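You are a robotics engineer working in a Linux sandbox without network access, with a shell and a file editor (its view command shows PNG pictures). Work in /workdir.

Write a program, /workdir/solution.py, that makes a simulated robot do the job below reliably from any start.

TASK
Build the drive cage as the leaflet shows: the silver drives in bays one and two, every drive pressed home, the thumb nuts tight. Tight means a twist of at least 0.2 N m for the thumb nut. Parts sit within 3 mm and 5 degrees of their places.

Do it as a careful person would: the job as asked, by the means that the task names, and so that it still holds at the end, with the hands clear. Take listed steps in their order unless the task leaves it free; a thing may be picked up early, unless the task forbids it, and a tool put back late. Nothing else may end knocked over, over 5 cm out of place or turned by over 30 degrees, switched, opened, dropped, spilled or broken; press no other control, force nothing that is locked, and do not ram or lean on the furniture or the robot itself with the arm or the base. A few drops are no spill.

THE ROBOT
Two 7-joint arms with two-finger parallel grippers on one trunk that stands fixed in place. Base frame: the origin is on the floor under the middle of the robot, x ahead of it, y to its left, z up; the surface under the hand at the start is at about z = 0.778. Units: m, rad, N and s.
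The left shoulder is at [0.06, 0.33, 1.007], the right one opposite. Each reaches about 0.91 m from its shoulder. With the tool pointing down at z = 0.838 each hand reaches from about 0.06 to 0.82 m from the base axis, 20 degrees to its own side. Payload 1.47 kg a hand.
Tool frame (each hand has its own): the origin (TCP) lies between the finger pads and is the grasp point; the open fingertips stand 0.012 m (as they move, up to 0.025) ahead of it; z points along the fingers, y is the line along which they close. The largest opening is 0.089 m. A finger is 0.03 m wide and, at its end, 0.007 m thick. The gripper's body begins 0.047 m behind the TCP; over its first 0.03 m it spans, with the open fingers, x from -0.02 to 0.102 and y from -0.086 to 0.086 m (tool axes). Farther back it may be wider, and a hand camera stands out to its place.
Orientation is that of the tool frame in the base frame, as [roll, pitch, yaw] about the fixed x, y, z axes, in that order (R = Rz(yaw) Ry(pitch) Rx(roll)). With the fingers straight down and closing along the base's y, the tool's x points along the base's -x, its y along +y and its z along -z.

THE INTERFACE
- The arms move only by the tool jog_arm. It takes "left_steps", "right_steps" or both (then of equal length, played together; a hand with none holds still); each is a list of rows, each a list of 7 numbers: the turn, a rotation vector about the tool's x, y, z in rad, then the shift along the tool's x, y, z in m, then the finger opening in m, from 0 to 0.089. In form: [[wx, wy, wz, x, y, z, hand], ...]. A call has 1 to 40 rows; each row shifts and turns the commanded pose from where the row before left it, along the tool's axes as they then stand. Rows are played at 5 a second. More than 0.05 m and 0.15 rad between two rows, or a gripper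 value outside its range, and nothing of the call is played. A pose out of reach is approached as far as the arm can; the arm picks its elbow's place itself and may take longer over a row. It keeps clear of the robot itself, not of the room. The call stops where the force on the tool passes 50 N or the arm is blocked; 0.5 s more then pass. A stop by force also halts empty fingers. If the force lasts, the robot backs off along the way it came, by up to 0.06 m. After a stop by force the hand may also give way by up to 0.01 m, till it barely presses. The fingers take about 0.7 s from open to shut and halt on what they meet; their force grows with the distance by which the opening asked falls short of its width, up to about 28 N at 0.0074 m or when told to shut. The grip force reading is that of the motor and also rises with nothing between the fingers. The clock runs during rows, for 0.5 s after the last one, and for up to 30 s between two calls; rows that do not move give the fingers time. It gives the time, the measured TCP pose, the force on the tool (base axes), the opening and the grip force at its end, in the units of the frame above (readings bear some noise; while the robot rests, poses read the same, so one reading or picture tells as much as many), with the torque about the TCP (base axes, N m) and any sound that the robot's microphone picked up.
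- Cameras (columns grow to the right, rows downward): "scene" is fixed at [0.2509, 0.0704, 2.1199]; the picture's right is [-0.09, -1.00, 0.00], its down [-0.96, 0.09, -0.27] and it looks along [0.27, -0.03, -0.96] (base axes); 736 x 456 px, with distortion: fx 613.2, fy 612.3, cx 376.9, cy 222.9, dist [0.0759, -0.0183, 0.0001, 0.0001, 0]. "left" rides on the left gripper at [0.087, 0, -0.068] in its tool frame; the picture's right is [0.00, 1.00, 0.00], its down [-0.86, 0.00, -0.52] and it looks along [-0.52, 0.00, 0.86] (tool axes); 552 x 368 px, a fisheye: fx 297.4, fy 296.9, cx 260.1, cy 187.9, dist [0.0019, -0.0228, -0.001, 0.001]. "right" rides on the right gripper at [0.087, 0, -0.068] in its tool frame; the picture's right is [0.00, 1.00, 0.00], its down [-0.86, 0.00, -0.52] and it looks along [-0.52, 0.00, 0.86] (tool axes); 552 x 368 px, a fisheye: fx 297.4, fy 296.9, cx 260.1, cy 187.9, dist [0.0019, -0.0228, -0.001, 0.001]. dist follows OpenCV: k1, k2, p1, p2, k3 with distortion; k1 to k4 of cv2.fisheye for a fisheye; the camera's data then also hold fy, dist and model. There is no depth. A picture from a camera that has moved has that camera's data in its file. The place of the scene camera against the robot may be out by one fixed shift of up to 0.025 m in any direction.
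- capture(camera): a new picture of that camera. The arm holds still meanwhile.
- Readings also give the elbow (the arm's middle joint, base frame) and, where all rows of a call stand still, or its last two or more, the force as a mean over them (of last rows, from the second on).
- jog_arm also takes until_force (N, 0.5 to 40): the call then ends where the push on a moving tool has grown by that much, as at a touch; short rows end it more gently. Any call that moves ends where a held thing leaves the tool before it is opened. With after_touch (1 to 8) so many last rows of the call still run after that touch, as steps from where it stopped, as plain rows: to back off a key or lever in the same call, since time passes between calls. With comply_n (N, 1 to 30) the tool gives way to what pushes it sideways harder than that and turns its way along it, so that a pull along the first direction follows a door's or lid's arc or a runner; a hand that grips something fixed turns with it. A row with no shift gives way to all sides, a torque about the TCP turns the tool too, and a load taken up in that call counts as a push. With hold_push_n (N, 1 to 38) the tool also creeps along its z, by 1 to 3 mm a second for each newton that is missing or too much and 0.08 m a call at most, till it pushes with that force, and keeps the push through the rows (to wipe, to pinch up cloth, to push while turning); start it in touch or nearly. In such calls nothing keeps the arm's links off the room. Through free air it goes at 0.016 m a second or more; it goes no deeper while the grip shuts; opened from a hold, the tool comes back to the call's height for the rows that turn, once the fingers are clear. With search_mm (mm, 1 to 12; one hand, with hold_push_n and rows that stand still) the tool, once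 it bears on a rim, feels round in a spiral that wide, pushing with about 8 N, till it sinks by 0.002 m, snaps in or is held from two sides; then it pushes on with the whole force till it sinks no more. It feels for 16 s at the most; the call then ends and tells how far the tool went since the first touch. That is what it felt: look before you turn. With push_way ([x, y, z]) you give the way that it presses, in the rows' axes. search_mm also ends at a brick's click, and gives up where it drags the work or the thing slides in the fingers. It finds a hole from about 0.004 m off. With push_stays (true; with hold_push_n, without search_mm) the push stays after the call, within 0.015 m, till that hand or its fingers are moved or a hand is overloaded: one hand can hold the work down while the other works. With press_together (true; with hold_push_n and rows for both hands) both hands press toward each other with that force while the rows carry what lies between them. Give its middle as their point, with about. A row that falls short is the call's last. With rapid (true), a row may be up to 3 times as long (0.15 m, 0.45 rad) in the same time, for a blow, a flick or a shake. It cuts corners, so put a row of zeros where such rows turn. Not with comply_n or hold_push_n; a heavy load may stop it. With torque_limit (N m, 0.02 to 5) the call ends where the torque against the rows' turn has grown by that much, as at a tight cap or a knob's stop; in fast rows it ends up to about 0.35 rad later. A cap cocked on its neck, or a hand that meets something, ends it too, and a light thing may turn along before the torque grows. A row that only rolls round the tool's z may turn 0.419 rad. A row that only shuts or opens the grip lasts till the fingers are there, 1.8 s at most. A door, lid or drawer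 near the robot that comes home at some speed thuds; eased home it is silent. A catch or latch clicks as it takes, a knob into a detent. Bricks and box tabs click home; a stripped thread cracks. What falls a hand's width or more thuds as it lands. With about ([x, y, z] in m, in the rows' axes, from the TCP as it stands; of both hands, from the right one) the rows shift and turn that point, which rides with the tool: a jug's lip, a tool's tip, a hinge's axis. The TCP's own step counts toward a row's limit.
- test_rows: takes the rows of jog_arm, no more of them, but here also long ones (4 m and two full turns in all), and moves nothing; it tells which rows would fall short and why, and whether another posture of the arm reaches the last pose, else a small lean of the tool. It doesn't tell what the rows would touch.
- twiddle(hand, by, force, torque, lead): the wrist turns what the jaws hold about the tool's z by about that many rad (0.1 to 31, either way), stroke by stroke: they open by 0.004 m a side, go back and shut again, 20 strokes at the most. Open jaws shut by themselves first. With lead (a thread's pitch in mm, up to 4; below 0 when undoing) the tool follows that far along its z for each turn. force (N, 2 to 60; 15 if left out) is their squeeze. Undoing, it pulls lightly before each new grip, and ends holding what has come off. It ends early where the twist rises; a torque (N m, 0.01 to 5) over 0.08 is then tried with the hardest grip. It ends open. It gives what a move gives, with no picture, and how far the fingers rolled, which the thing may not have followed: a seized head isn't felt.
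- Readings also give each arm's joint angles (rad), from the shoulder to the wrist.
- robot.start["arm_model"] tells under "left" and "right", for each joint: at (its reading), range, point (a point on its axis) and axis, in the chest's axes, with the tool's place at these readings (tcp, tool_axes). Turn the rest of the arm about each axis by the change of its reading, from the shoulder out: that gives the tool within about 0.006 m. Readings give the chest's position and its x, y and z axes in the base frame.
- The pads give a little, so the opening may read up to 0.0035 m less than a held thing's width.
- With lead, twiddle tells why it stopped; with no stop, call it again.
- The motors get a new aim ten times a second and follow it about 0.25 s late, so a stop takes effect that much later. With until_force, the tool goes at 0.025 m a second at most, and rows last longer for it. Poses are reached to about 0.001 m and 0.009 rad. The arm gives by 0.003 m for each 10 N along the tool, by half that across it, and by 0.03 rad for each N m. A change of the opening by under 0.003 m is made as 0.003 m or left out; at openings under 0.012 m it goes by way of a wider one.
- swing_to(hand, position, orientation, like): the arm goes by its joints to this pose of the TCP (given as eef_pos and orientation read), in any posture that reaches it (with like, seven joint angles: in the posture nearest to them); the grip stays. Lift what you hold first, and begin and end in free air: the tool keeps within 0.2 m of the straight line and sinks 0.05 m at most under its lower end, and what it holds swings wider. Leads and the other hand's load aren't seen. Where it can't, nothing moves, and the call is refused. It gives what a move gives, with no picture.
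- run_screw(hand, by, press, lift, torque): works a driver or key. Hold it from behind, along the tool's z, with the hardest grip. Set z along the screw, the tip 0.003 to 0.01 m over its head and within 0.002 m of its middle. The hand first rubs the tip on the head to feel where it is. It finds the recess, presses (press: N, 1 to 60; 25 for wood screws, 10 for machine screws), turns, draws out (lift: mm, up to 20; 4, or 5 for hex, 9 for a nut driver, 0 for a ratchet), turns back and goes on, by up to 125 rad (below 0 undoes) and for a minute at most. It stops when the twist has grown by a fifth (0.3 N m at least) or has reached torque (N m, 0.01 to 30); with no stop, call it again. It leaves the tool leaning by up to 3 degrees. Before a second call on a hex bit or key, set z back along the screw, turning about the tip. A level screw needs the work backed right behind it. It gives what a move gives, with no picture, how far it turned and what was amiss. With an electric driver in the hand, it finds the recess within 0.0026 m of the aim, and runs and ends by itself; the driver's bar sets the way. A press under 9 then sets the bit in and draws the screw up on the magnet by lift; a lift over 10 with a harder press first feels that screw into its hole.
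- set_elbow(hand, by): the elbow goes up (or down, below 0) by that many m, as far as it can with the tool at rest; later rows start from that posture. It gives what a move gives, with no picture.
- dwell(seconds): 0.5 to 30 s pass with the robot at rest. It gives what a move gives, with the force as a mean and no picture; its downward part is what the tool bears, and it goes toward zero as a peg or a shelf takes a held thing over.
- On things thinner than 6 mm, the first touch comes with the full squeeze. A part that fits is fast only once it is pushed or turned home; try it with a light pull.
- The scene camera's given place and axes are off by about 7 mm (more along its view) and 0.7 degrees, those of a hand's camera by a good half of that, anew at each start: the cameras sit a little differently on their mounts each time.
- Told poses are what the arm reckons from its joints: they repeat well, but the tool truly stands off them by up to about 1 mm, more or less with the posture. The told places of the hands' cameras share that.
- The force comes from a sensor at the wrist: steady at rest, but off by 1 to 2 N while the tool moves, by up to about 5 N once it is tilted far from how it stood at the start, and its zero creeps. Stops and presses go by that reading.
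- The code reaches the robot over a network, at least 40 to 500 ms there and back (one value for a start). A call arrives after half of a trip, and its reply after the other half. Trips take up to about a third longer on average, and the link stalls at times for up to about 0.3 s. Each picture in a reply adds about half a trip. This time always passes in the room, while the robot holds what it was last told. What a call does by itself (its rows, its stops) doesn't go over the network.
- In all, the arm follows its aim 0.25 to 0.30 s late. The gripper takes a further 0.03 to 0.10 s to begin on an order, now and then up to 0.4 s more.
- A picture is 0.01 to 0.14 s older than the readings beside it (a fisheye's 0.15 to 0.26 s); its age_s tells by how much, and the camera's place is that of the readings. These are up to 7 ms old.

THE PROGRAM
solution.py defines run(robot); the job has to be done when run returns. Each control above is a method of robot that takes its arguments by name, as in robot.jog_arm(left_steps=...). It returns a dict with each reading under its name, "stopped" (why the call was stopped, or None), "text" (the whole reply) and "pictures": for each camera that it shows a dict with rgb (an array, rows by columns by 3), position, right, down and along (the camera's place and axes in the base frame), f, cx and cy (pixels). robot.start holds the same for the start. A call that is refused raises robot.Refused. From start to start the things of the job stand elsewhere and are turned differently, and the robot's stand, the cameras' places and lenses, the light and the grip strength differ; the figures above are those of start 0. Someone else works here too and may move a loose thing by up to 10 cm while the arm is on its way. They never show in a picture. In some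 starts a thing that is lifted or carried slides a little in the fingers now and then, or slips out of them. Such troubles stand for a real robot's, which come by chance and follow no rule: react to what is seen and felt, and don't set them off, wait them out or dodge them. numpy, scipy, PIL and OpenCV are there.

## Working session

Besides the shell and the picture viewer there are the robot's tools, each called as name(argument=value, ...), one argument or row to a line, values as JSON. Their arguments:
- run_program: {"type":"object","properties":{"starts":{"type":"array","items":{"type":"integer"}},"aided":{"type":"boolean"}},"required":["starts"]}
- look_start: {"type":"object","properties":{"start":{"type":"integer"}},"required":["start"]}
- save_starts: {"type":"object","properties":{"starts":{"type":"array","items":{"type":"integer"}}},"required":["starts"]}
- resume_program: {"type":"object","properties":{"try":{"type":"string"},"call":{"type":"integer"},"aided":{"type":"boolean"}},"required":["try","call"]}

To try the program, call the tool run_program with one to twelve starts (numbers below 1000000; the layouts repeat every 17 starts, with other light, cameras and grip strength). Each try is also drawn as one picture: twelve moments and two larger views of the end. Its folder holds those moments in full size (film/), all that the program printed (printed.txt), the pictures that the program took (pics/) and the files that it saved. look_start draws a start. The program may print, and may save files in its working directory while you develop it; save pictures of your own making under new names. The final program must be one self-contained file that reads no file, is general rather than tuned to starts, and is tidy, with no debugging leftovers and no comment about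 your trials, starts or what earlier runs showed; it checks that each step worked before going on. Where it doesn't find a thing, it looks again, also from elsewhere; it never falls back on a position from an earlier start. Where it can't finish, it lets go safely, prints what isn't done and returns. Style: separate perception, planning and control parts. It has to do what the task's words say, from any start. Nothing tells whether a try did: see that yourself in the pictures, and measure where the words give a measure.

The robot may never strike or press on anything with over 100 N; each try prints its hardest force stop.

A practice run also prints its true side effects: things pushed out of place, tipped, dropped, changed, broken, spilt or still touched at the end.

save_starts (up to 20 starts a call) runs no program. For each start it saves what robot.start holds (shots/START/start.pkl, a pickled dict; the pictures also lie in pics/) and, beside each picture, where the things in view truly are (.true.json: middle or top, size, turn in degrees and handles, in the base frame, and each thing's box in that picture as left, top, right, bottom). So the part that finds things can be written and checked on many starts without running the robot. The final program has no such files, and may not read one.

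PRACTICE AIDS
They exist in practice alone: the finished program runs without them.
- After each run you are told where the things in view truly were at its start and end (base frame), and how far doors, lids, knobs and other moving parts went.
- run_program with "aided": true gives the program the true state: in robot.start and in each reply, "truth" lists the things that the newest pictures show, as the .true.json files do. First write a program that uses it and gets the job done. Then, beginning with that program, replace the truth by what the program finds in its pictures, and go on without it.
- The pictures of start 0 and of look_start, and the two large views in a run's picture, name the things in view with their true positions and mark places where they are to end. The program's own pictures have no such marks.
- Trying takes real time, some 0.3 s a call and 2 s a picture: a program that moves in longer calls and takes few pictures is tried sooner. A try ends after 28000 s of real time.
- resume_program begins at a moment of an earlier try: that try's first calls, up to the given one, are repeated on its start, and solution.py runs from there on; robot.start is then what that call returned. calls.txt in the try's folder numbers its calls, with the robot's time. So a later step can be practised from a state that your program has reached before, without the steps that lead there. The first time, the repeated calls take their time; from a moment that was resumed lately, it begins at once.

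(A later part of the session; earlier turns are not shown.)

```bash
cd /workdir && wc -l src/*.py && cat src/00_geometry.py src/10_models.py
```

```text
   171 src/00_geometry.py
   286 src/10_models.py
   311 src/20_perception.py
   287 src/30_finding.py
   272 src/40_planning.py
   325 src/50_choices.py
   133 src/60_control.py
   385 src/80_job.py
  2170 total
"""Builds the five-bay drive cage with two arms and their hand cameras.

Lengths are in mm, with z measured from the table top; poses are 4 x 4 matrices.
The parts of this file: geometry, models, perception, planning, control, the job.
"""
import contextlib
import itertools
from collections import Counter

import cv2
import numpy as np
from scipy.spatial.transform import Rotation

TABLE_HEIGHT = 778.0
X, Y, Z = np.eye(3)


class Trouble(Exception):
    """A step could not be done, or did not work."""


class Lost(Trouble):
    """A thing is not where it was thought to be."""

    def __init__(self, thing, how):
        super().__init__(f"the {thing.name} {how}")
        self.thing = thing


# ----------------------------------------------------------------------------
# Geometry
# ----------------------------------------------------------------------------

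def make_pose(rotation=np.eye(3), position=(0, 0, 0)):
    pose = np.eye(4)
    pose[:3, :3], pose[:3, 3] = rotation, position
    return pose


def shift(x=0.0, y=0.0, z=0.0):
    return make_pose(position=(x, y, z))


def rotation_of(vector):
    return cv2.Rodrigues(np.array(vector, float))[0]


def turn(axis, degrees):
    return make_pose(rotation_of(axis * np.radians(degrees)))


def nudge(change):
    """The pose given by three shifts and a rotation vector."""
    return make_pose(rotation_of(change[3:]), change[:3])


def inverse(pose):
    return make_pose(pose[:3, :3].T, -pose[:3, 3] @ pose[:3, :3])


def apply(pose, points):
    return np.asarray(points) @ pose[:3, :3].T + pose[:3, 3]


def unit(vectors):
    return vectors / np.maximum(np.linalg.norm(vectors, axis=-1, keepdims=True), 1e-9)


def difference(start, end):
    """The shift and rotation vector that lead from one pose to another, in the first one's axes."""
    step = inverse(start) @ end
    return np.r_[step[:3, 3], Rotation.from_matrix(step[:3, :3]).as_rotvec()]


def apart(first, second):
    """How far two poses differ, in mm and degrees."""
    change = difference(first, second)
    return np.linalg.norm(change[:3]), np.degrees(np.linalg.norm(change[3:]))


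def yaw_of(pose):
    return np.degrees(np.arctan2(pose[1, 0], pose[0, 0]))


def tilt_of(pose):
    return np.degrees(np.arccos(np.clip(pose[2, 2], -1, 1)))


def at_height(pose, height):
    return shift(z=height - pose[2, 3]) @ pose


def raised(pose, height):
    return shift(z=height) @ pose


def drawn_back(pose, distance):
    return pose @ shift(z=-distance)


def spins(step, span=360):
    """Turns about the vertical, so many degrees apart."""
    return [turn(Z, yaw) for yaw in np.arange(0, span, step)]


def tool_pose(position, heading=0.0):
    """Fingers down, and the camera side toward the heading."""
    return shift(*position) @ turn(Z, heading) @ turn(X, 180)


class Boxes:
    """A set of boxes, each with a pose and three half sizes."""

    CORNERS = np.array(list(itertools.product((-1, 1), repeat=3)))

    def __init__(self, poses=(), halves=()):
        self.poses = np.reshape(poses, (-1, 4, 4))
        self.halves = np.reshape(halves, (-1, 3))

    @staticmethod
    def spanning(*spans):
        """Boxes along the axes, each given as its x, y and z ranges."""
        spans = np.sort(np.array(spans, float), axis=2)
        return Boxes([shift(*middle) for middle in spans.mean(2)], np.diff(spans, axis=2) / 2)

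    def __add__(self, other):
        return Boxes(np.r_[self.poses, other.poses], np.r_[self.halves, other.halves])

    def moved(self, poses):
        """The boxes at one pose, or at each of several."""
        poses = np.reshape(poses, (-1, 1, 4, 4))
        return Boxes(poses @ self.poses, np.tile(self.halves, (len(poses), 1)))

    def grown(self, margin):
        return Boxes(self.poses, np.maximum(self.halves + margin, 0.05))

    def corners(self):
        local = self.halves[:, None] * self.CORNERS
        return local @ self.poses[:, :3, :3].transpose(0, 2, 1) + self.poses[:, None, :3, 3]

    def local(self, points):
        """The points in each box's frame, as boxes by axes by points."""
        return self.poses[:, :3, :3].transpose(0, 2, 1) @ (np.reshape(points, (-1, 3)).T - self.poses[:, :3, 3:])

    def distances(self, points):
        """From each box to each point."""
        return np.linalg.norm(np.maximum(np.abs(self.local(points)) - self.halves[..., None], 0), axis=1)

    def hide(self, eye, points):
        """Which of the points lie behind a box as seen from the eye."""
        start = self.local(eye)
        way = self.local(points) - start
        way[np.abs(way) < 1e-9] = 1e-9
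        middle, reach = -start / way, self.halves[..., None] / np.abs(way)
        enter, leave = (middle - reach).max(1), (middle + reach).min(1)
        return ((enter < leave) & (enter > 0) & (enter < 1)).any(0)

    def gap(self, other, enough=40.0):
        """The clearance to other boxes by separating axes; below zero they overlap."""
        theirs, mine = np.nonzero(other.distances(self.poses[:, :3, 3]) < np.linalg.norm(self.halves, axis=1) + enough)
        if not len(mine):
            return enough
        first = self.poses[mine, :3, :3].transpose(0, 2, 1)
        second = other.poses[theirs, :3, :3].transpose(0, 2, 1)
        crossed = np.cross(first[:, :, None], second[:, None]).reshape(-1, 9, 3)
        axes = np.concatenate([first, second, unit(crossed + 1e-6 * first[:, :1])], axis=1)
        extents = np.concatenate([first * self.halves[mine, :, None],
                                  second * other.halves[theirs, :, None]], axis=1)
        between = other.poses[theirs, :3, 3:] - self.poses[mine, :3, 3:]
        gaps = np.abs(axes @ between)[..., 0] - np.abs(axes @ extents.transpose(0, 2, 1)).sum(2)
        return min(enough, gaps.max(1).min())


# ----------------------------------------------------------------------------
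# Models: what the parts, the racks and the gripper measure
# ----------------------------------------------------------------------------

class Shape:
    """Boxes that fill it, boxes that enclose it, and samples along the edges that show in a picture.

    A sample holds a point, its tangent, the normals of the two faces that meet there,
    and a radius if it stands for the outline of a round post.
    """

    def __init__(self, spacing=6.0):
        self.spacing = spacing
        self.boxes = self.hull = Boxes()
        self.samples = np.zeros((0, 13))

    def solid(self, *spans, rounding=0.0):
        self.hull += Boxes.spanning(spans)
        self.boxes += Boxes.spanning(spans).grown(-rounding * (X + Y))

    def line(self, start, end, face, other_face=None, radius=0.0):
        start, end = np.array(start, float), np.array(end, float)
        count = max(1, round(np.linalg.norm(end - start) / self.spacing))
        points = start + (np.arange(count)[:, None] + 0.5) / count * (end - start)
        rest = np.r_[unit(end - start), face, face if other_face is None else other_face, radius]
        self.samples = np.r_[self.samples, np.c_[points, np.tile(rest, (count, 1))]]

    def block(self, *spans, hidden=(), corner=0.0):
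        """A solid box with its edges, but for those along the hidden axes."""
        self.solid(*spans)
        spans = np.sort(np.array(spans, float), axis=1)
        for along, i, j in itertools.product(range(3), (0, 1), (0, 1)):
            first, second = (along + 1) % 3, (along + 2) % 3
            ends = np.zeros((2, 3))
            ends[:, along] = spans[along] + [corner, -corner]
            ends[:, first], ends[:, second] = spans[first, i], spans[second, j]
            if along not in hidden and ends[1, along] - ends[0, along] > 2.5:
                self.line(*ends, np.eye(3)[first] * (2 * i - 1), np.eye(3)[second] * (2 * j - 1))

    def plate(self, x, y, thickness, corner=0.0):
        self.solid((-x, x), (-y, y), (0, thickness))
        self.mark((0, 0, thickness), x * X, y * Y, Z, corner)
        self.mark((0, 0, 0), x * X, y * Y, -Z, corner)

    def mark(self, centre, across, along, face, corner=0.0):
        """A rectangle on a face, given by its two half sides."""
        for side, run in ((across, along), (along, across)):
            run = run - corner * unit(run)
            for middle in (centre + side, centre - side):
                self.line(middle - run, middle + run, face)

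    def hole(self, centre, radius, axis, length):
        for face in (axis, -axis):
            self.ring(centre + face * length / 2, radius, face)

    def ring(self, centre, radius, face, rim=False):
        """A circle on a face: a hole, or with rim the end of a cylinder."""
        across = np.roll(face, 1)
        count = max(8, 4 * round(np.pi * radius / self.spacing))
        for angle in np.arange(count) * 2 * np.pi / count:
            out = across * np.cos(angle) + np.cross(face, across) * np.sin(angle)
            point, tangent = np.array(centre) + radius * out, np.cross(face, out)
            self.line(point - 0.1 * tangent, point + 0.1 * tangent, face, out if rim else face)

    def post(self, x, y, bottom, top, radius):
        self.solid((x - radius, x + radius), (y - radius, y + radius), (bottom, top), rounding=0.3 * radius)
        for side in (-radius, radius):
            self.line((x, y, bottom + 1), (x, y, top - 1), 0 * Z, radius=side)

    def joined(self, other, pose):
        whole = Shape()
        whole.boxes, whole.hull = self.boxes + other.boxes.moved(pose), self.hull + other.hull.moved(pose)
        samples = other.samples.copy()
        samples[:, :12] = (samples[:, :12].reshape(-1, 3) @ pose[:3, :3].T).reshape(-1, 12)
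        samples[:, :3] += pose[:3, 3]
        whole.samples = np.r_[self.samples, samples]
        return whole

    def middle(self):
        corners = self.hull.corners().reshape(-1, 3)
        return (corners.min(0) + corners.max(0)) / 2

    def outline(self, pose, eye):
        """The samples' points and tangents at a pose, and which of them face the eye."""
        eye = apply(inverse(pose), eye)
        points, tangents, face, other_face = (self.samples[:, i:i + 3] for i in (0, 3, 6, 9))
        radius = self.samples[:, 12:]
        sight = unit(eye - points)
        facing = np.maximum((face * sight).sum(1), (other_face * sight).sum(1)) > 0.12
        facing = (facing | (radius[:, 0] != 0)) & (np.abs((tangents * sight).sum(1)) < 0.96)
        points = points + radius * unit(np.cross(tangents, sight))
        return apply(pose, points), tangents @ pose[:3, :3].T, facing


BAYS = (-40, -20, 0, 20, 40)
GROOVES = (-50, -30, -10, 10, 30, 50)
RODS = tuple(itertools.product((-66, 66), (-42, 42)))
ROD_TOP = 130.0


def floor_shape():
    shape = Shape()
    shape.plate(76, 58, 4.8)
    for x, y in RODS:
        shape.post(x, y, 5, 115, 2.15)
        shape.post(x, y, 115, ROD_TOP, 2.5)
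    for x, y in itertools.product((-52, 52), (-22, 22)):
        shape.ring((x, y, 9.6), 4.5, Z, rim=True)
    for x in (-52, 52):
        shape.post(x, 22, 10, 16, 1.5)
    return shape


def backplane_shape():
    shape = Shape()
    shape.plate(58, 29, 1.3)
    for x in BAYS:
        shape.mark((x, -8.5, 2.2), 4.1 * X, 19 * Y, Z)
        shape.mark((x, 20.5, 4.2), 3.5 * X, 4.5 * Y, Z)
        shape.solid((x - 1.5, x + 1.5), (-24, 8), (1.3, 10))
    for x in (-52, 52):
        shape.hole((x, 22, 0.65), 1.85, Z, 1.3)
    return shape


def wall_shape():
    shape = Shape()
    shape.block((-59.5, 59.5), (-1, 3.8), (0, 110), hidden=(2,))
    for x in (-66, 66):
        shape.block((x - 6.3, x + 6.3), (-6.4, 6.4), (0, 110))
        shape.hole((x, 0, 55), 2.8, Z, 110)
    for x, z, (y, face) in itertools.product(BAYS, (30, 58, 86), ((-1, -Y), (3.8, Y))):
        shape.mark((x, y, z), 3.6 * X, 10 * Z, face, corner=2.5)
    ribs = [((x - 15, x + 15), (3.8, 6.4), (14, 94)) for x in (-40, 0, 40)]
    shape.hull += Boxes.spanning(*ribs, ((-59.5, 59.5), (3.8, 6.4), (0, 14)))
    return shape


def divider_shape():
    shape = Shape(5.0)
    shape.block((-1.5, 1.5), (-38, 38), (0, 80))
    for y, z in itertools.product((-20, 0, 20), (17, 40)):
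        shape.hole((0, y, z), 5.5, X, 3)
    return shape


def drive_shape():
    shape = Shape(5.0)
    shape.block((-7.4, 7.4), (-35, 35), (0, 100))
    shape.mark((0, -14, 100), 5 * X, 15.2 * Y, Z)
    shape.mark((7.4, 0, 50), 28 * Y, 42 * Z, X)
    return shape


def cover_shape():
    shape = Shape()
    shape.plate(76, 52, 3, corner=5)
    shape.block((-34.3, 34.3), (-5.8, 5.8), (18, 27.3))
    for x in (-30.2, 30.2):
        shape.block((x - 4.1, x + 4.1), (-5.8, 5.8), (3, 18), hidden=(0, 1))
    for x, y in RODS:
        shape.hole((x, y, 1.5), 2.75, Z, 3)
    for x, y, (z, face) in itertools.product(BAYS, (-24, 24), ((0, -Z), (3, Z))):
        shape.mark((x, y, z), 3.75 * X, 9.5 * Y, face, corner=3)
    return shape


def nut_shape():
    shape = Shape()
    shape.post(0, 0, 3, 14, 12.6)
    shape.ring((0, 0, 14), 12.5, Z, rim=True)
    shape.ring((0, 0, 3), 12.5, -Z, rim=True)
    shape.hole((0, 0, 7), 2.7, Z, 14)
    return shape


def rack_shape(length, width, height):
    shape = Shape(8.0)
    shape.block((-length / 2, length / 2), (-width / 2, width / 2), (0, height))
    return shape


def stand_shape():
    """The block under the backplane, which hides it: room is left all round for where it may be."""
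    shape = Shape()
    shape.hull = Boxes.spanning(((-48, 48), (-26, 26), (0, 10)))
    return shape


def leaflet_shape():
    board = Shape(12.0)
    board.block((-210, 210), (0, 3), (0, 297))
    return Shape().joined(board, turn(X, -30))


def fingertip(opening):
    """How far the fingertips stand ahead of the tool's origin."""
    return np.sqrt(54 ** 2 - (opening / 2 - 9) ** 2) - 29


def finger_shape(opening):
    """The edges of the open finger pads that stand out against the table."""
    shape, tip = Shape(2.5), fingertip(opening)
    for side in (-1, 1):
        inner, outer = side * opening / 2, side * (opening / 2 + 6.8)
        shape.line((-12, inner, tip), (12, inner, tip), X)
        shape.line((-15, inner, tip - 3), (-15, inner, tip - 28), X)
        shape.line((14.5, inner + 2 * side, tip - 0.3), (14.5, outer - side, tip - 0.3), X)
        shape.line((15, outer, tip - 2), (15, outer, tip - 12), X)
    return shape


def hand_boxes(opening):
    """The gripper with its camera and wrist, in the tool frame."""
    tip, knuckle = fingertip(opening), np.interp(opening, (0, 20, 50, 89), (50, 61, 74, 86))
    spans = [((-24, 31), (-50, 50), (-80, -45)), ((-38, 38), (-50, 50), (-150, -70)),
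             ((-58, -33), (-25, 25), (-122, -78)), ((74, 111), (-16, 16), (-104, -60)),
             ((37, 90), (-16, 16), (-135, -85)), ((-42, 42), (-42, 42), (-295, -150))]
    for side in (-1, 1):
        inner = side * opening / 2
        spans += [((-15, 15), (inner, inner + 7 * side), (tip - 7, tip)),
                  ((-15, 15), (inner, inner + 12 * side), (tip - 40, tip - 7)),
                  ((-15, 15), (inner, inner + 24 * side), (tip - 60, tip - 36)),
                  ((-13, 13), (inner, side * knuckle), (-85, tip - 52))]
    return Boxes.spanning(*spans)


HALF_TURN = turn(Z, 180)


class Grip:
    """Where the tool sits on a part, and how thick the part is between the fingers."""

    def __init__(self, pose, width, play=12, shallow=False):
        self.pose, self.width, self.shallow = pose, width, shallow
        self.opening = min(width + play, 89)


class Kind:
    """A sort of part: its shape, the turns that leave it the same, and how it is held and fitted.

    Heights are those of its underside over the table: at entry it first meets the cage, and
    once down to engaged it is guided. It is pressed home at a point on its top, with a force in N.
    """

    def __init__(self, shape, symmetries, grip, entry=0, engaged=0, press=None, force=0, leans=(0, -15, 15, -28, 28)):
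        self.shape, self.symmetries, self.grip, self.leans = shape, symmetries, grip, leans
        self.entry, self.engaged, self.press, self.force = entry, engaged, press, force


# Slanting grips on a nut that lies on its top or on its rim, which leave room to get it upright.
NUT_SLANTS = [Grip(shift(z=13) @ turn(Y, 45) @ shift(15, 0, -fingertip(25)), 25),
              Grip(shift(0.5, 0, 9) @ turn(Y, 135) @ shift(z=-fingertip(25)), 25)]

DRIVE = Kind(drive_shape(), spins(360), Grip(tool_pose((0, 0, 105), 90), 14.8), 116, 90, (0, 0, 100), 30)
KINDS = {
    "floor": Kind(floor_shape(), spins(360), None),
    "backplane": Kind(backplane_shape(), spins(360), Grip(tool_pose((0, -8, 29), 90), 3.2), 16, 14, (0, -2, 10), 18),
    "wall": Kind(wall_shape(), spins(360), Grip(tool_pose((0, 2.7, 88)), 7.2), 130, 110, (0, 1.4, 110), 8),
    "divider": Kind(divider_shape(), spins(180), Grip(tool_pose((0, 0, 84), 90), 2.9), 116, 88, (0, 0, 80), 5),
    "silver drive": DRIVE,
    "black drive": DRIVE,
    "cover": Kind(cover_shape(), spins(180), Grip(tool_pose((0, 0, 31)), 11.5), 130, 125, (0, 0, 29.5), 10),
    "nut": Kind(nut_shape(), spins(30), Grip(tool_pose((0, 0, 27)), 25), 130, 127),
}

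# The leaflet's steps: each part with its place in the frame of the cage's floor.
LEAFLET = [
    ("backplane", shift(z=10)),
    ("wall", shift(0, 42, 6) @ HALF_TURN),
    ("wall", shift(0, -42, 6)),
    *[("divider", shift(x, 0, 20)) for x in GROOVES],
    *[("silver drive", shift(x, 0, 15)) for x in BAYS[:2]],
    *[("black drive", shift(x, 0, 15)) for x in BAYS[2:]],
    ("cover", shift(z=116)),
    *[("nut", shift(x, y, 119)) for x, y in RODS],
]

# The racks: their sizes, and what stands in their slots.
RACKS = {
    "wall rack": ((166, 88, 24), "wall", [shift(0, -26, 4), shift(0, 26, 4) @ HALF_TURN]),
    "divider rack": ((212, 94, 24), "divider", [shift(36 * slot - 90, 0, 4) for slot in range(6)]),
    "drive rack": ((226, 92, 29), "black drive", [shift(46 * slot - 92, 0, 4) for slot in range(5)]),
}
```

```bash
cd /workdir && cat src/20_perception.py
```

```text
# ----------------------------------------------------------------------------
# Perception: fitting the models' edges to pictures of the hand cameras
# ----------------------------------------------------------------------------

FIXED = np.zeros(6)
FLAT = np.array([10, 10, 0, 0, 0, 0.2])
FREE = np.array([10, 10, 10, 0.2, 0.2, 0.2])
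ARM_ERROR = np.array([0.3, 0.3, 0.3, 0.001, 0.001, 0.001])
MOUNT_ERROR = np.array([4, 4, 4, 0.008, 0.008, 0.008])


class Thing:
    """A shape at a pose: in the base frame, or in the tool frame of the hand that holds it."""

    def __init__(self, name, shape, pose, holder=None):
        self.name, self.shape, self.pose, self.holder = name, shape, pose, holder

    def at(self, pose):
        return Thing(self.name, self.shape, pose, self.holder)

    def hull(self):
        return self.shape.hull.moved(self.pose)

    def pose_in(self, view):
        return self.pose if self.holder is None else view.tools[self.holder] @ self.pose


def picture_pose(picture):
    axes = np.array([picture["right"], picture["down"], picture["along"]]).T
    position = np.array(picture["position"]) * 1000 - TABLE_HEIGHT * Z
    return make_pose(Rotation.from_matrix(axes).as_matrix(), position)


class Camera:
    """A fisheye camera on a hand. Its pose is the mount in the tool frame: as told, till it is calibrated."""

    def __init__(self, side, picture, tool):
        self.side = side
        self.focal = np.array([picture["f"], picture["fy"]])
        self.centre = np.array([picture["cx"], picture["cy"]])
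        self.distortion = np.r_[1, picture["dist"]][::-1]
        self.size = np.array(picture["rgb"].shape[1::-1])
        self.pose = inverse(tool) @ picture_pose(picture)
        pixels = np.stack(np.meshgrid(*(np.arange(n) for n in self.size)), -1)
        offsets = (pixels - self.centre) / self.focal
        angles = np.linspace(0, 1.3, 200)
        angle = np.interp(np.linalg.norm(offsets, axis=2), self.bent(angles), angles)[..., None]
        rays = np.concatenate([unit(offsets) * np.sin(angle), np.cos(angle)], axis=2)
        self.coarse_rays = rays[2::4, 2::4]
        self.pixel_axes = [unit(np.gradient(rays, axis=axis)).astype(np.float32) for axis in (1, 0)]

    def bent(self, angle):
        return angle * np.polyval(self.distortion, angle * angle)

    def project(self, points):
        radius = np.hypot(points[..., 0], points[..., 1]) + 1e-9
        scale = self.bent(np.minimum(np.arctan2(radius, points[..., 2]), 1.3)) / radius
        return points[..., :2] * scale[..., None] * self.focal + self.centre

    def shows(self, pixels, border=4):
        column, row = np.moveaxis(pixels, -1, 0)
        width, height = self.size - 1 - border
        inside = (column >= border) & (row >= border) & (column <= width) & (row <= height)
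        return inside & ((column - self.centre[0]) ** 2 + (row - self.centre[1]) ** 2 < self.focal[0] ** 2)


def sample(image, pixels):
    rows = np.asarray(pixels, np.float32).reshape(len(pixels), -1, 2)
    values = cv2.remap(image, rows, None, cv2.INTER_LINEAR, borderMode=cv2.BORDER_REPLICATE)
    return values.reshape(np.shape(pixels)[:-1] + image.shape[2:])


def pairs_of(first, second):
    """The six distinct products of a symmetric form in two vectors."""
    i, j = [0, 1, 2, 0, 0, 1], [0, 1, 2, 1, 2, 2]
    return first[..., i] * second[..., j]


class View:
    """A picture with where the hands were. Its pose is that of the hand that took it."""

    def __init__(self, camera, picture, tools, hands):
        self.camera, self.hands = camera, hands
        self.pose, self.other_tools = tools[camera.side], dict(tools)
        self.image = cv2.GaussianBlur((picture["rgb"].astype(np.float32) / 255) ** 0.75, (0, 0), 0.7)
        across, down = (cv2.Sobel(self.image, -1, dx, 1 - dx) / 8 for dx in (1, 0))
        self.tensor = np.stack([(across * across).sum(2), (across * down).sum(2), (down * down).sum(2)], 2)
        self.noise = 6 * np.median(self.tensor[..., 0] + self.tensor[..., 2]) + 2e-5

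    @property
    def tools(self):
        return {**self.other_tools, self.camera.side: self.pose}

    @property
    def eye(self):
        return self.pose @ self.camera.pose

    def project(self, points):
        return self.camera.project(apply(inverse(self.eye), points))

    def screens(self, things):
        """The boxes that may hide something in this view."""
        return sum((thing.shape.boxes.moved(thing.pose_in(self)) for thing in things), self.hands).grown(1.0)

    def visible(self, thing, screens):
        pose, eye = thing.pose_in(self), self.eye[:3, 3]
        points, _, seen = thing.shape.outline(pose, eye)
        seen &= self.camera.shows(self.project(points))
        if not len(thing.shape.boxes.poses):
            return seen
        screens = screens + thing.shape.boxes.moved(pose).grown(-0.3)
        seen[seen] = ~screens.hide(eye, points[seen] + 0.8 * unit(eye - points[seen]))
        return seen

    def clear_of_hands(self):
        rays = self.camera.coarse_rays
        hidden = self.hands.grown(2.0).hide(self.eye[:3, 3], apply(self.eye, 400 * rays))
        mask = (~hidden).reshape(rays.shape[:2]).astype(np.uint8)
        return cv2.resize(mask, tuple(self.camera.size.tolist()), interpolation=cv2.INTER_NEAREST) > 0

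    def unexplained(self, known):
        """The pixels that lie on no edge of a known thing."""
        mask = np.ones(self.image.shape[:2], np.uint8)
        for _, thing, seen in sightings([self], known, ()):
            points, tangents, _ = thing.shape.outline(thing.pose_in(self), self.eye[:3, 3])
            ends = points[seen, None] + np.array([[-3], [3]]) * tangents[seen, None]
            cv2.polylines(mask, self.project(ends).round().astype(np.int32), False, 0, 3)
        return mask

    def edge_field(self, blur, known=()):
        """Per pixel, a quadratic form that tells how well a direction in space fits the edge there."""
        xx, xy, yy = np.moveaxis(self.tensor, 2, 0)
        share = self.unexplained(known) / (cv2.dilate(xx + yy, np.ones((5, 5))) + self.noise)
        gain = np.hypot(1, blur / 0.8)
        cosine, sine = (gain * cv2.GaussianBlur(part * share, (0, 0), blur)[..., None] for part in (xx - yy, 2 * xy))
        limit = np.maximum(1, np.hypot(cosine, sine))
        right, down = (axes @ self.eye[:3, :3].T.astype(np.float32) for axes in self.camera.pixel_axes)
        form = (cosine * (pairs_of(down, down) - pairs_of(right, right))
                - sine * (pairs_of(right, down) + pairs_of(down, right)))
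        return (form / limit * np.float32([1, 1, 1, 2, 2, 2])).astype(np.float32)

    def match(self, points, tangents, reach):
        """Looks for the edge nearest to each sample, within so many pixels.

        Gives its offset in pixels, its strength from 0 to 1, and how the sample's own
        offset grows with a shift in space.
        """
        sideways = unit(np.cross(points - self.eye[:3, 3], tangents))
        pixel, ahead, beside = self.project(points + 0.1 * np.array([0 * points, tangents, sideways]))
        along = unit(ahead - pixel)
        normal = along[:, ::-1] * [1, -1]
        steps = np.arange(-np.ceil(2 * reach) - 1, np.ceil(2 * reach) + 2) / 2
        profile = pixel[:, None] + steps[:, None] * normal[:, None]
        tensor = sum(sample(self.tensor, profile + k * along[:, None]) for k in (-1.2, 0, 1.2)) / 3
        nx, ny = normal.T[..., None]
        energy = tensor[..., 0] * nx * nx + 2 * tensor[..., 1] * nx * ny + tensor[..., 2] * ny * ny
        clean = np.maximum(energy - 2 * (tensor[..., 0] + tensor[..., 2] - energy), 0)[:, 1:-1]
        size = np.sqrt(np.maximum(energy, 0))
        before, middle, after = size[:, :-2], size[:, 1:-1], size[:, 2:]
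        strength = clean / (clean + self.noise) * ((middle >= before) & (middle > after))
        merit = strength * middle ** 0.3 * np.exp(-(steps[1:-1] / reach) ** 2)
        best = np.arange(len(points)), merit.argmax(1)
        fraction = (after - before)[best] / np.maximum(2 * (2 * middle - before - after)[best], 1e-9)
        offset = steps[1:-1][best[1]] + np.clip(fraction, -0.5, 0.5) / 2
        return offset, strength[best], sideways * ((beside - pixel) * normal).sum(1, keepdims=True) / 0.1


def sightings(views, things, others):
    """For each view and thing, the edge samples that nothing hides."""
    found = []
    for view, thing in itertools.product(views, things):
        seen = view.visible(thing, view.screens(t for t in (*things, *others) if t is not thing))
        if seen.any():
            found.append((view, thing, seen))
    return found


def measure(view, thing, seen, reach):
    points, tangents, _ = thing.shape.outline(thing.pose_in(view), view.eye[:3, 3])
    return (points[seen], *view.match(points[seen], tangents[seen], reach))


def refine(views, freedoms, others=(), reaches=(5, 4, 3, 2, 2)):
    """Moves things, and views and cameras too if listed, till the edges agree with the pictures.

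    freedoms gives for each how far it may be from its present pose, along and about its own axes.
    """
    things = [item for item in freedoms if isinstance(item, Thing)]
    columns = {item: 6 * index + np.arange(6) for index, item in enumerate(freedoms)}
    starts = {item: item.pose for item in freedoms}
    stiffness = 1 / np.maximum(np.concatenate(list(freedoms.values())), 1e-6) ** 2
    for index, reach in enumerate(reaches):
        if index % 3 == 0:
            seen_samples = sightings(views, things, others)
        matrix = np.diag(stiffness)
        vector = stiffness * np.concatenate([difference(item.pose, starts[item]) for item in freedoms])
        for view, thing, seen in seen_samples:
            points, offset, strength, gradient = measure(view, thing, seen, reach)
            frames = [(thing, thing.pose_in(view), 1), (view.camera, view.eye, -1)]
            if thing.holder != view.camera.side:
                frames.append((view, view.pose, -1))
            frames = [frame for frame in frames if frame[0] in columns]
            slopes = []
            for _, pose, sign in frames:
                local = sign * gradient @ pose[:3, :3]
                slopes += [local, np.cross(apply(inverse(pose), points), local)]
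            slopes = np.hstack(slopes)
            weights = strength / (1 + (offset / (0.3 * reach)) ** 2)
            used = np.concatenate([columns[frame[0]] for frame in frames])
            matrix[np.ix_(used, used)] += slopes.T * weights @ slopes
            vector[used] += slopes.T @ (weights * offset)
        change = np.linalg.solve(matrix, vector)
        for item in freedoms:
            item.pose = item.pose @ nudge(change[columns[item]])


def support(views, thing, others=(), doubt=3):
    """The share of a thing's visible edges that the pictures bear out, with so many more counted as not seen."""
    scores = [np.zeros(0)]
    for view, _, seen in sightings(views, [thing], others):
        _, offset, strength, _ = measure(view, thing, seen, 2)
        scores.append(strength * np.exp(-(offset / 1.2) ** 2))
    scores = np.concatenate(scores)
    #D thing.count=len(scores)
    return scores.sum() / (len(scores) + doubt)


class EdgeGrid:
    """The edges that several views agree on, gathered in cells over a part of the table."""

    def __init__(self, views, low, high, step=3.0, known=()):
        self.views, self.step, self.layers = views, step, {}
        self.cells = np.stack(np.meshgrid(*(np.arange(a, b, step) for a, b in zip(low, high)), indexing="ij"), -1)
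        self.fields = []
        for view in views:
            pixels_per_mm = view.camera.focal[0] / np.clip(1.15 * view.eye[2, 3], 150, 400)
            self.fields.append((view.edge_field(0.55 * step * pixels_per_mm, known), view.clear_of_hands()))

    def layer(self, index):
        if index not in self.layers:
            points = np.insert(self.cells.reshape(-1, 2), 2, index * self.step, axis=1)
            total, count = np.zeros((len(points), 6), np.float32), np.zeros((len(points), 1), np.float32)
            for view, (field, clear) in zip(self.views, self.fields):
                pixels = view.project(points)
                shown = np.flatnonzero(view.camera.shows(pixels))
                columns, rows = pixels[shown].round().astype(int).T
                free = clear[rows, columns]
                total[shown[free]] += field[rows[free], columns[free]]
                count[shown[free]] += 1
            self.layers[index] = np.ascontiguousarray((total / (count + 0.5)).T)
        return self.layers[index]

    def scores(self, shape, pose):
        """How well the shape fits in each cell, with the pose's rotation and height."""
        seen = 0
        for way in itertools.product((-150, 150), (-150, 150), (300,)):
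            points, tangents, facing = shape.outline(pose, pose[:3, 3] + way)
            seen = seen + facing / 4
        used = np.flatnonzero(seen * (points[:, 2] > -1.5))
        used = used[np.linspace(0, len(used) - 1, min(len(used), 130)).astype(int)]
        cells = (points[used] / self.step).round().astype(int)
        forms = (pairs_of(tangents[used], tangents[used]) * seen[used, None]).astype(np.float32)
        size, border = self.cells.shape[:2], np.abs(cells[:, :2]).max()
        total = np.zeros(np.add(size, 2 * border), np.float32)
        for (i, j, k), form in zip(cells, forms):
            total[border - i:border - i + size[0], border - j:border - j + size[1]] += (form @ self.layer(k)).reshape(size)
        return total[border:border + size[0], border:border + size[1]] / seen[used].sum()

    def candidates(self, shape, poses, peaks):
        """Places for the poses, the best fitting first and no two of them alike."""
        ranked, given = [], []
        for pose in poses:
            scores = self.scores(shape, pose)
            for _ in range(peaks):
                i, j = np.unravel_index(scores.argmax(), scores.shape)
                ranked.append((scores[i, j], shift(*self.cells[i, j]) @ pose))
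                scores[max(i - 3, 0):i + 4, max(j - 3, 0):j + 4] = -1
        for _, pose in sorted(ranked, key=lambda entry: -entry[0]):
            if not any((np.array(apart(pose, other)) < (8, 13)).all() for other in given):
                given.append(pose)
                yield pose


def best_fit(views, thing, poses, others, freedom=FLAT, doubt=3):
    """Refines the thing from each of the poses, and gives the best supported result with its support."""
    results = []
    for pose in poses:
        trial = thing.at(pose)
        refine(views, {trial: freedom}, others, (6, 4, 3, 2))
        if thing.holder or trial.hull().corners()[..., 2].min() > -4:
            results.append((trial.pose, support(views, trial, others, doubt)))
    return max(results, key=lambda result: result[1], default=(thing.pose, 0.0))


def calibrate_on_fingers(views, opening):
    """Finds roughly where a camera sits on its hand, from the open fingers in its pictures."""
    camera = views[0].camera
    fingers = Thing("fingers", finger_shape(opening), np.eye(4), camera.side)
    points, tangents, _ = fingers.shape.outline(np.eye(4), camera.pose[:3, 3])
    shifts = np.array(list(itertools.product(np.arange(-18, 18.1, 1.5), repeat=3)))
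    pixels = camera.project(apply(inverse(camera.pose), points - shifts[:, None]))
    columns, rows = np.moveaxis(np.clip(pixels.round(), 0, camera.size - 1).astype(int), 2, 0)
    scores = 0
    for view in views:
        turned = tangents @ view.pose[:3, :3].T
        scores = scores + (view.edge_field(2.0)[rows, columns] * pairs_of(turned, turned)).sum((1, 2))
    camera.pose = shift(*shifts[np.argmax(scores)]) @ camera.pose
    refine(views, {fingers: FIXED, camera: MOUNT_ERROR * [1, 1, 1, 0.1, 0.1, 0.1]})
    return fingers
```

```bash
cd /workdir && cat src/30_finding.py
```

```text
# ----------------------------------------------------------------------------
# Perception: finding the things on the table
# ----------------------------------------------------------------------------

TABLE_AREA = (200, -640), (920, 560)


def besides(things, *left_out):
    return [thing for thing in things if thing not in left_out]


def face_values(views, thing, points, normal, others, image_of):
    """What the pictures hold at some points of a thing's face, wherever they are seen squarely."""
    values = []
    for view in views:
        pose, eye = thing.pose_in(view), view.eye[:3, 3]
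        spots = apply(pose, points)
        pixels = view.project(spots)
        seen = view.camera.shows(pixels) & (unit(eye - spots) @ pose[:3, :3] @ normal > 0.6)
        seen &= ~view.screens(others).hide(eye, spots)
        values.extend(sample(image_of(view), pixels)[seen])
    return np.array(values)


def brightness(views, drive, others):
    """How light a drive's top is, beside its label."""
    points = [(x, y, 100) for x in (-2, 2) for y in (12, 18, 24)]
    values = face_values(views, drive, points, Z, others, lambda view: view.image / np.median(view.image))
    return np.median(values) if len(values) else 0.0


def lettering(views, floor, others):
    """How much print there is where the floor has its bay numbers, over that between them."""
    amounts = []
    for offset in (0, 10):
        points = [(x + offset + dx, y, 4.8) for x in BAYS for dx in (-1.5, 0, 1.5) for y in (-54, -52.5, -51)]
        values = face_values(views, floor, points, Z, others, lambda view: view.tensor[..., 0] + view.tensor[..., 2])
        amounts.append(np.sqrt(values).mean() if len(values) else 1.0)
    return amounts[0] / amounts[1]


def filled_rack(name):
    size, part, slots = RACKS[name]
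    shape = rack_shape(*size)
    for slot in slots:
        shape = shape.joined(KINDS[part].shape, slot)
    return shape


def hull_of(things):
    return sum((thing.hull() for thing in things if thing.holder is None), Boxes())


def free_places(grid, shape, poses, others, peaks, count):
    """The best fitting places where the shape stands in one of these ways and no other thing does."""
    taken = hull_of(others)
    free = (pose for pose in grid.candidates(shape, poses, peaks) if shape.boxes.moved(pose).gap(taken) > -5)
    return list(itertools.islice(free, count))


class Survey:
    """Finds everything on the table in pictures from many sides, and calibrates the cameras on it."""

    LARGE = [*RACKS, "floor", "cover"]
    ALL = [*LARGE, "backplane", "leaflet"] + 4 * ["nut"]

    def __init__(self, views, opening):
        self.views, self.things = views, []
        cameras = {view.camera for view in views}
        self.fingers = [calibrate_on_fingers([view for view in views if view.camera is camera], opening) for camera in cameras]
        self.search(self.LARGE, 0.28)
        refine(views, {**{thing: FLAT for thing in self.things}, **{fingers: FIXED for fingers in self.fingers},
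                       **{camera: MOUNT_ERROR for camera in cameras}, **{view: ARM_ERROR for view in views}},
               reaches=(5, 4, 3, 2, 2, 2))
        self.things = [thing for thing in self.things if support(views, thing, besides(self.things, thing)) > 0.4]
        self.search(self.ALL, 0.38)

    def missing(self, names=ALL):
        return list((Counter(names) - Counter(thing.name for thing in self.things)).elements())

    def search(self, names, needed):
        grid = EdgeGrid(self.views, *TABLE_AREA, known=self.things)
        for name in self.missing(names):
            if name in RACKS:
                shape, poses = filled_rack(name), spins(5, 180)
            elif name == "leaflet":
                shape, poses = leaflet_shape(), [turn(Z, yaw) for yaw in range(-130, -49, 2)]
            else:
                shape = KINDS[name].shape
                poses = {"nut": spins(360), "backplane": [shift(z=10) @ spin for spin in spins(5)]}.get(name, spins(4, 180))
            thing = Thing(name, shape, np.eye(4))
            places = free_places(grid, shape, poses, self.things, 30 if name == "nut" else 2, 5)
            thing.pose, score = best_fit(self.views, thing, places, self.things)
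            #D log('survey',name,fmt(thing.pose),'%.2f'%score)
            if score > needed:
                self.things.append(thing)

    def itemised(self):
        """The things one by one, each the right way round, with the drives told apart."""
        things = []
        for thing in self.things:
            if thing.name in RACKS:
                size, name, slots = RACKS[thing.name]
                things += [Thing(name, KINDS[name].shape, thing.pose @ slot) for slot in slots]
                thing = Thing(thing.name, rack_shape(*size), thing.pose)
            elif thing.name == "backplane":
                things.append(Thing("stand", stand_shape(), at_height(thing.pose, 0)))
            things.append(thing)
        for thing in things:
            others = besides(things, thing)
            ways = [thing.at(thing.pose), thing.at(thing.pose @ HALF_TURN)]
            if thing.name == "floor":
                #D log('floor',[(lettering(self.views, way, others),support(self.views,way,others)) for way in ways])
                thing.pose = max(ways, key=lambda way: lettering(self.views, way, others)).pose
            elif thing.name in ("backplane", "wall", "black drive"):
                #D log(thing.name,[(fmt(p),round(s,2)) for way in ways for p,s in [best_fit(self.views, thing, [way.pose], others)]])
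                thing.pose = best_fit(self.views, thing, [way.pose for way in ways], others)[0]
        drives = [thing for thing in things if thing.name == "black drive"]
        #D log('drives',[round(brightness(self.views, drive, besides(things, drive)),2) for drive in drives])
        for drive in sorted(drives, key=lambda drive: brightness(self.views, drive, besides(things, drive)))[3:]:
            drive.name = "silver drive"
        return things


def stances(shape, tilts, heights, step):
    """Poses in which a shape rests on a face or leans on an edge, but for a half turn about its own upright."""
    corners, rotations = shape.hull.corners().reshape(-1, 3), []
    for tilt, flip in itertools.product(tilts, (np.eye(4), turn(X, 180))):
        for rotation in (turn(X, tilt) @ flip, turn(Y, tilt) @ flip, turn(X, 90) @ turn(Z, tilt) @ flip):
            if not any(np.allclose(rotation[2], other[2], atol=1e-3) for other in rotations):
                rotations.append(rotation)
    return [raised(spin @ rotation, height - apply(rotation, corners)[:, 2].min())
            for rotation in rotations for spin in spins(step, 180) for height in heights]


def turned_in_place(shape, pose, angles):
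    """The poses that turns about each axis through the shape's middle make of a pose."""
    middle = shift(*shape.middle())
    return [pose @ middle @ turn(axis, angle) @ inverse(middle) for axis in (X, Y, Z) for angle in angles]


def in_own_axes(freedom, pose):
    return (freedom.reshape(2, 3) @ np.abs(pose[:3, :3])).ravel()


def levelled(shape, pose):
    """The nearest pose in which the shape has a face square on the table."""
    axis = pose[:3, np.abs(pose[2, :3]).argmax()]
    middle = shift(*apply(pose, shape.middle()))
    pose = middle @ make_pose(rotation_of(np.cross(axis, Z) * np.sign(axis[2]))) @ inverse(middle) @ pose
    return raised(pose, -shape.hull.moved(pose).corners()[..., 2].min())


class Scene:
    """What is known to stand on the table. The cage is its floor joined with the parts fitted so far."""

    HELD = np.array([4, 0.3, 5, 0.0007, 0.08, 0.004])
    OFFERED = np.array([3, 2, 3, 0.03, 0.06, 0.03])
    SETTLED = np.array([2, 2, 0.5, 0.002, 0.002, 0.02])
    OTHER_ARM = np.array([1, 1, 1, 0.002, 0.002, 0.002])

    def __init__(self, things):
        self.things, self.fitted = things, []
        self.cage = self.named("floor")[0]
        self.origins = {thing: thing.pose for thing in things}

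    def named(self, name):
        return [thing for thing in self.things if thing.name == name]

    def others(self, *things):
        return besides(self.things, *things)

    def absorb(self, part, seat):
        self.things.remove(part)
        self.fitted.append((part.name, seat))
        self.cage.shape = self.cage.shape.joined(part.shape, seat)
        self.cage.pose = shift(*self.cage.pose[:2, 3]) @ turn(Z, yaw_of(self.cage.pose))

    def confirm(self, views, thing):
        """Brings a thing's pose up to date, or raises Lost if it is not about where it was."""
        freedom = in_own_axes(self.OFFERED if thing.holder else self.SETTLED, thing.pose)
        doubt = 25 if thing is self.cage else 3
        pose, score = best_fit(views, thing, [thing.pose], self.others(thing), freedom, doubt)
        if thing is self.cage and score < 0.4:
            offsets = itertools.product(range(-12, 13, 6), range(-12, 13, 6), (-4, 0, 4))
            poses = [thing.pose @ shift(x, y) @ turn(Z, yaw) for x, y, yaw in offsets]
            pose, score = best_fit(views, thing, poses, self.others(thing), freedom, doubt)
        #D log('  confirm',thing.name,'%.2f'%score,difference(thing.pose,pose)*[1,1,1,57,57,57])
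        if score < 0.3:
            raise Lost(thing, "is not where it was")
        thing.pose = pose

    def likely_poses(self, thing):
        """Where a lost thing may have stayed or gone back to: its last pose, and the vacant places of its sort."""
        origins = [pose for other, pose in self.origins.items() if other.shape is thing.shape or other is thing]
        taken = [other.pose for other in self.others(thing)]
        return [thing.pose] + [pose for pose in origins if all(apart(pose, other)[0] > 10 for other in taken)]

    def searches(self, thing):
        """Sets of poses to try for a lost thing, the plainest ways to stand first."""
        if thing is self.cage:
            yield [turn(Z, yaw_of(thing.pose) + yaw) for yaw in range(-60, 61, 4)]
            return
        hull = hull_of(self.others(thing))
        tops = hull.corners()[hull.distances(np.r_[thing.pose[:2, 3], 60])[:, 0] < 120, :, 2].max(1)
        tops = np.unique((tops[tops < 125] / 4).round()) * 4
        yield stances(thing.shape, (0, 90), [0], 5)
        yield stances(thing.shape, np.arange(0, 180, 7.5), [0], 7.5)
        yield stances(thing.shape, (0, 90), range(4, 130, 4), 7.5)
        yield stances(thing.shape, range(0, 180, 10), tops, 10)

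    def locate(self, views, thing, seat):
        """Finds a thing near where it was, in whatever way it stands, lies or leans. Tells whether it did."""
        others, centre = self.others(thing), apply(thing.pose, thing.shape.middle())[:2]
        if thing is self.cage:
            others = [other for other in others if hull_of([other]).gap(thing.hull()) > 0]
        else:
            with contextlib.suppress(Lost):
                self.confirm(views, self.cage)
        grid = EdgeGrid(views, centre - 200, centre + 200, 4.0, known=others)
        doubt = len(views) * len(thing.shape.samples) / 30

        def fit(poses, freedom=FLAT if thing is self.cage else FREE):
            return best_fit(views, thing, poses, others, freedom, doubt)

        def polish(pose, score):
            while score > 0.12 and thing is not self.cage:
                better, better_score = fit(turned_in_place(thing.shape, pose, (-12, -5, 5, 12, 180)))
                if better_score < score + 0.005:
                    break
                pose, score = better, better_score
            return pose, score

        found = [polish(*fit(self.likely_poses(thing) + ([] if seat is None else self.heights_in(thing, seat))))]
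        #D log('  hint',thing.name,fmt(found[0][0]),'%.2f'%found[0][1])
        for poses in self.searches(thing):
            if max(score for _, score in found) > 0.5:
                break
            found.append(polish(*fit(free_places(grid, thing.shape, poses, others, 2, 10))))
            #D log('  search',len(poses),fmt(found[-1][0]),'%.2f'%found[-1][1])
        pose, score = max(found, key=lambda result: result[1])
        level = levelled(thing.shape, pose)
        level, level_score = fit([level], in_own_axes(FLAT, level))
        if score > 0.3:
            thing.pose = level if level_score > score - 0.03 else pose
        return score > 0.3

    def measure_held(self, views, part):
        """Finds how a held part sits in the fingers and lies to the cage, from its own and the other hand's view."""
        freedom = in_own_axes(self.HELD, part.pose)
        stage = {self.cage: self.SETTLED, **{view: self.OTHER_ARM for view in views[1:]}}
        #D before=part.pose,self.cage.pose,views[-1].pose
        self.confirm(views, self.cage)
        refine(views, stage, self.others(self.cage), (4, 3, 3))
        slides = [shift(z=slide) @ part.pose for slide in (0, 4, -4, 8, 12, 16)]
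        pose, score = best_fit(views, part, slides, self.others(part), freedom)
        if score < 0.42:
            slews = [shift(x) @ turn(Y, angle) @ slide for slide in slides for x in (0, -6, 6) for angle in (0, -8, 8, -16, 16)]
            pose, score = best_fit(views, part, slews, self.others(part), freedom)
        if score < 0.25:
            raise Trouble(f"the {part.name} is not made out in the hand")
        part.pose = pose
        refine(views, {part: freedom, **stage}, self.others(part, self.cage), (2, 2, 2))
        #D log('  held',np.array([support(views, thing, self.others(thing)) for thing in (part, self.cage)]),*[difference(a,b)*[1,1,1,57,57,57] for a,b in zip(before,(part.pose,self.cage.pose,views[-1].pose))])

    def heights_in(self, part, seat):
        """The poses that a part passes in its guides, from its seat upward."""
        return [self.cage.pose @ raised(seat, height) for height in np.arange(0, KINDS[part.name].engaged - seat[2, 3] + 3, 5)]

    def is_in_guides(self, part, seat):
        kind = KINDS[part.name]
        relative = inverse(self.cage.pose @ seat) @ part.pose
        turned = min(apart(relative, symmetry)[1] for symmetry in kind.symmetries)
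        return (part.holder is None and np.hypot(*relative[:2, 3]) < 3 and seat[2, 3] + relative[2, 3] < kind.engaged + 1
                and (tilt_of(relative) < 8 if part.name == "nut" else turned < 4))

    def find_in_guides(self, views, part, seat):
        """Finds how high a released part stands, or raises Lost if it is not in its guides."""
        self.confirm(views, self.cage)
        freedom = np.array([1, 1, 3, 0.01, 0.01, 0.01])
        pose, score = best_fit(views, part, self.heights_in(part, seat), self.others(part), freedom)
        #D log('  seat','%.2f'%score,difference(self.cage.pose @ seat, pose)*[1,1,1,57,57,57])
        if score < 0.3 or not self.is_in_guides(part.at(pose), seat):
            raise Lost(part, "is not in its guides")
        part.pose = pose
```

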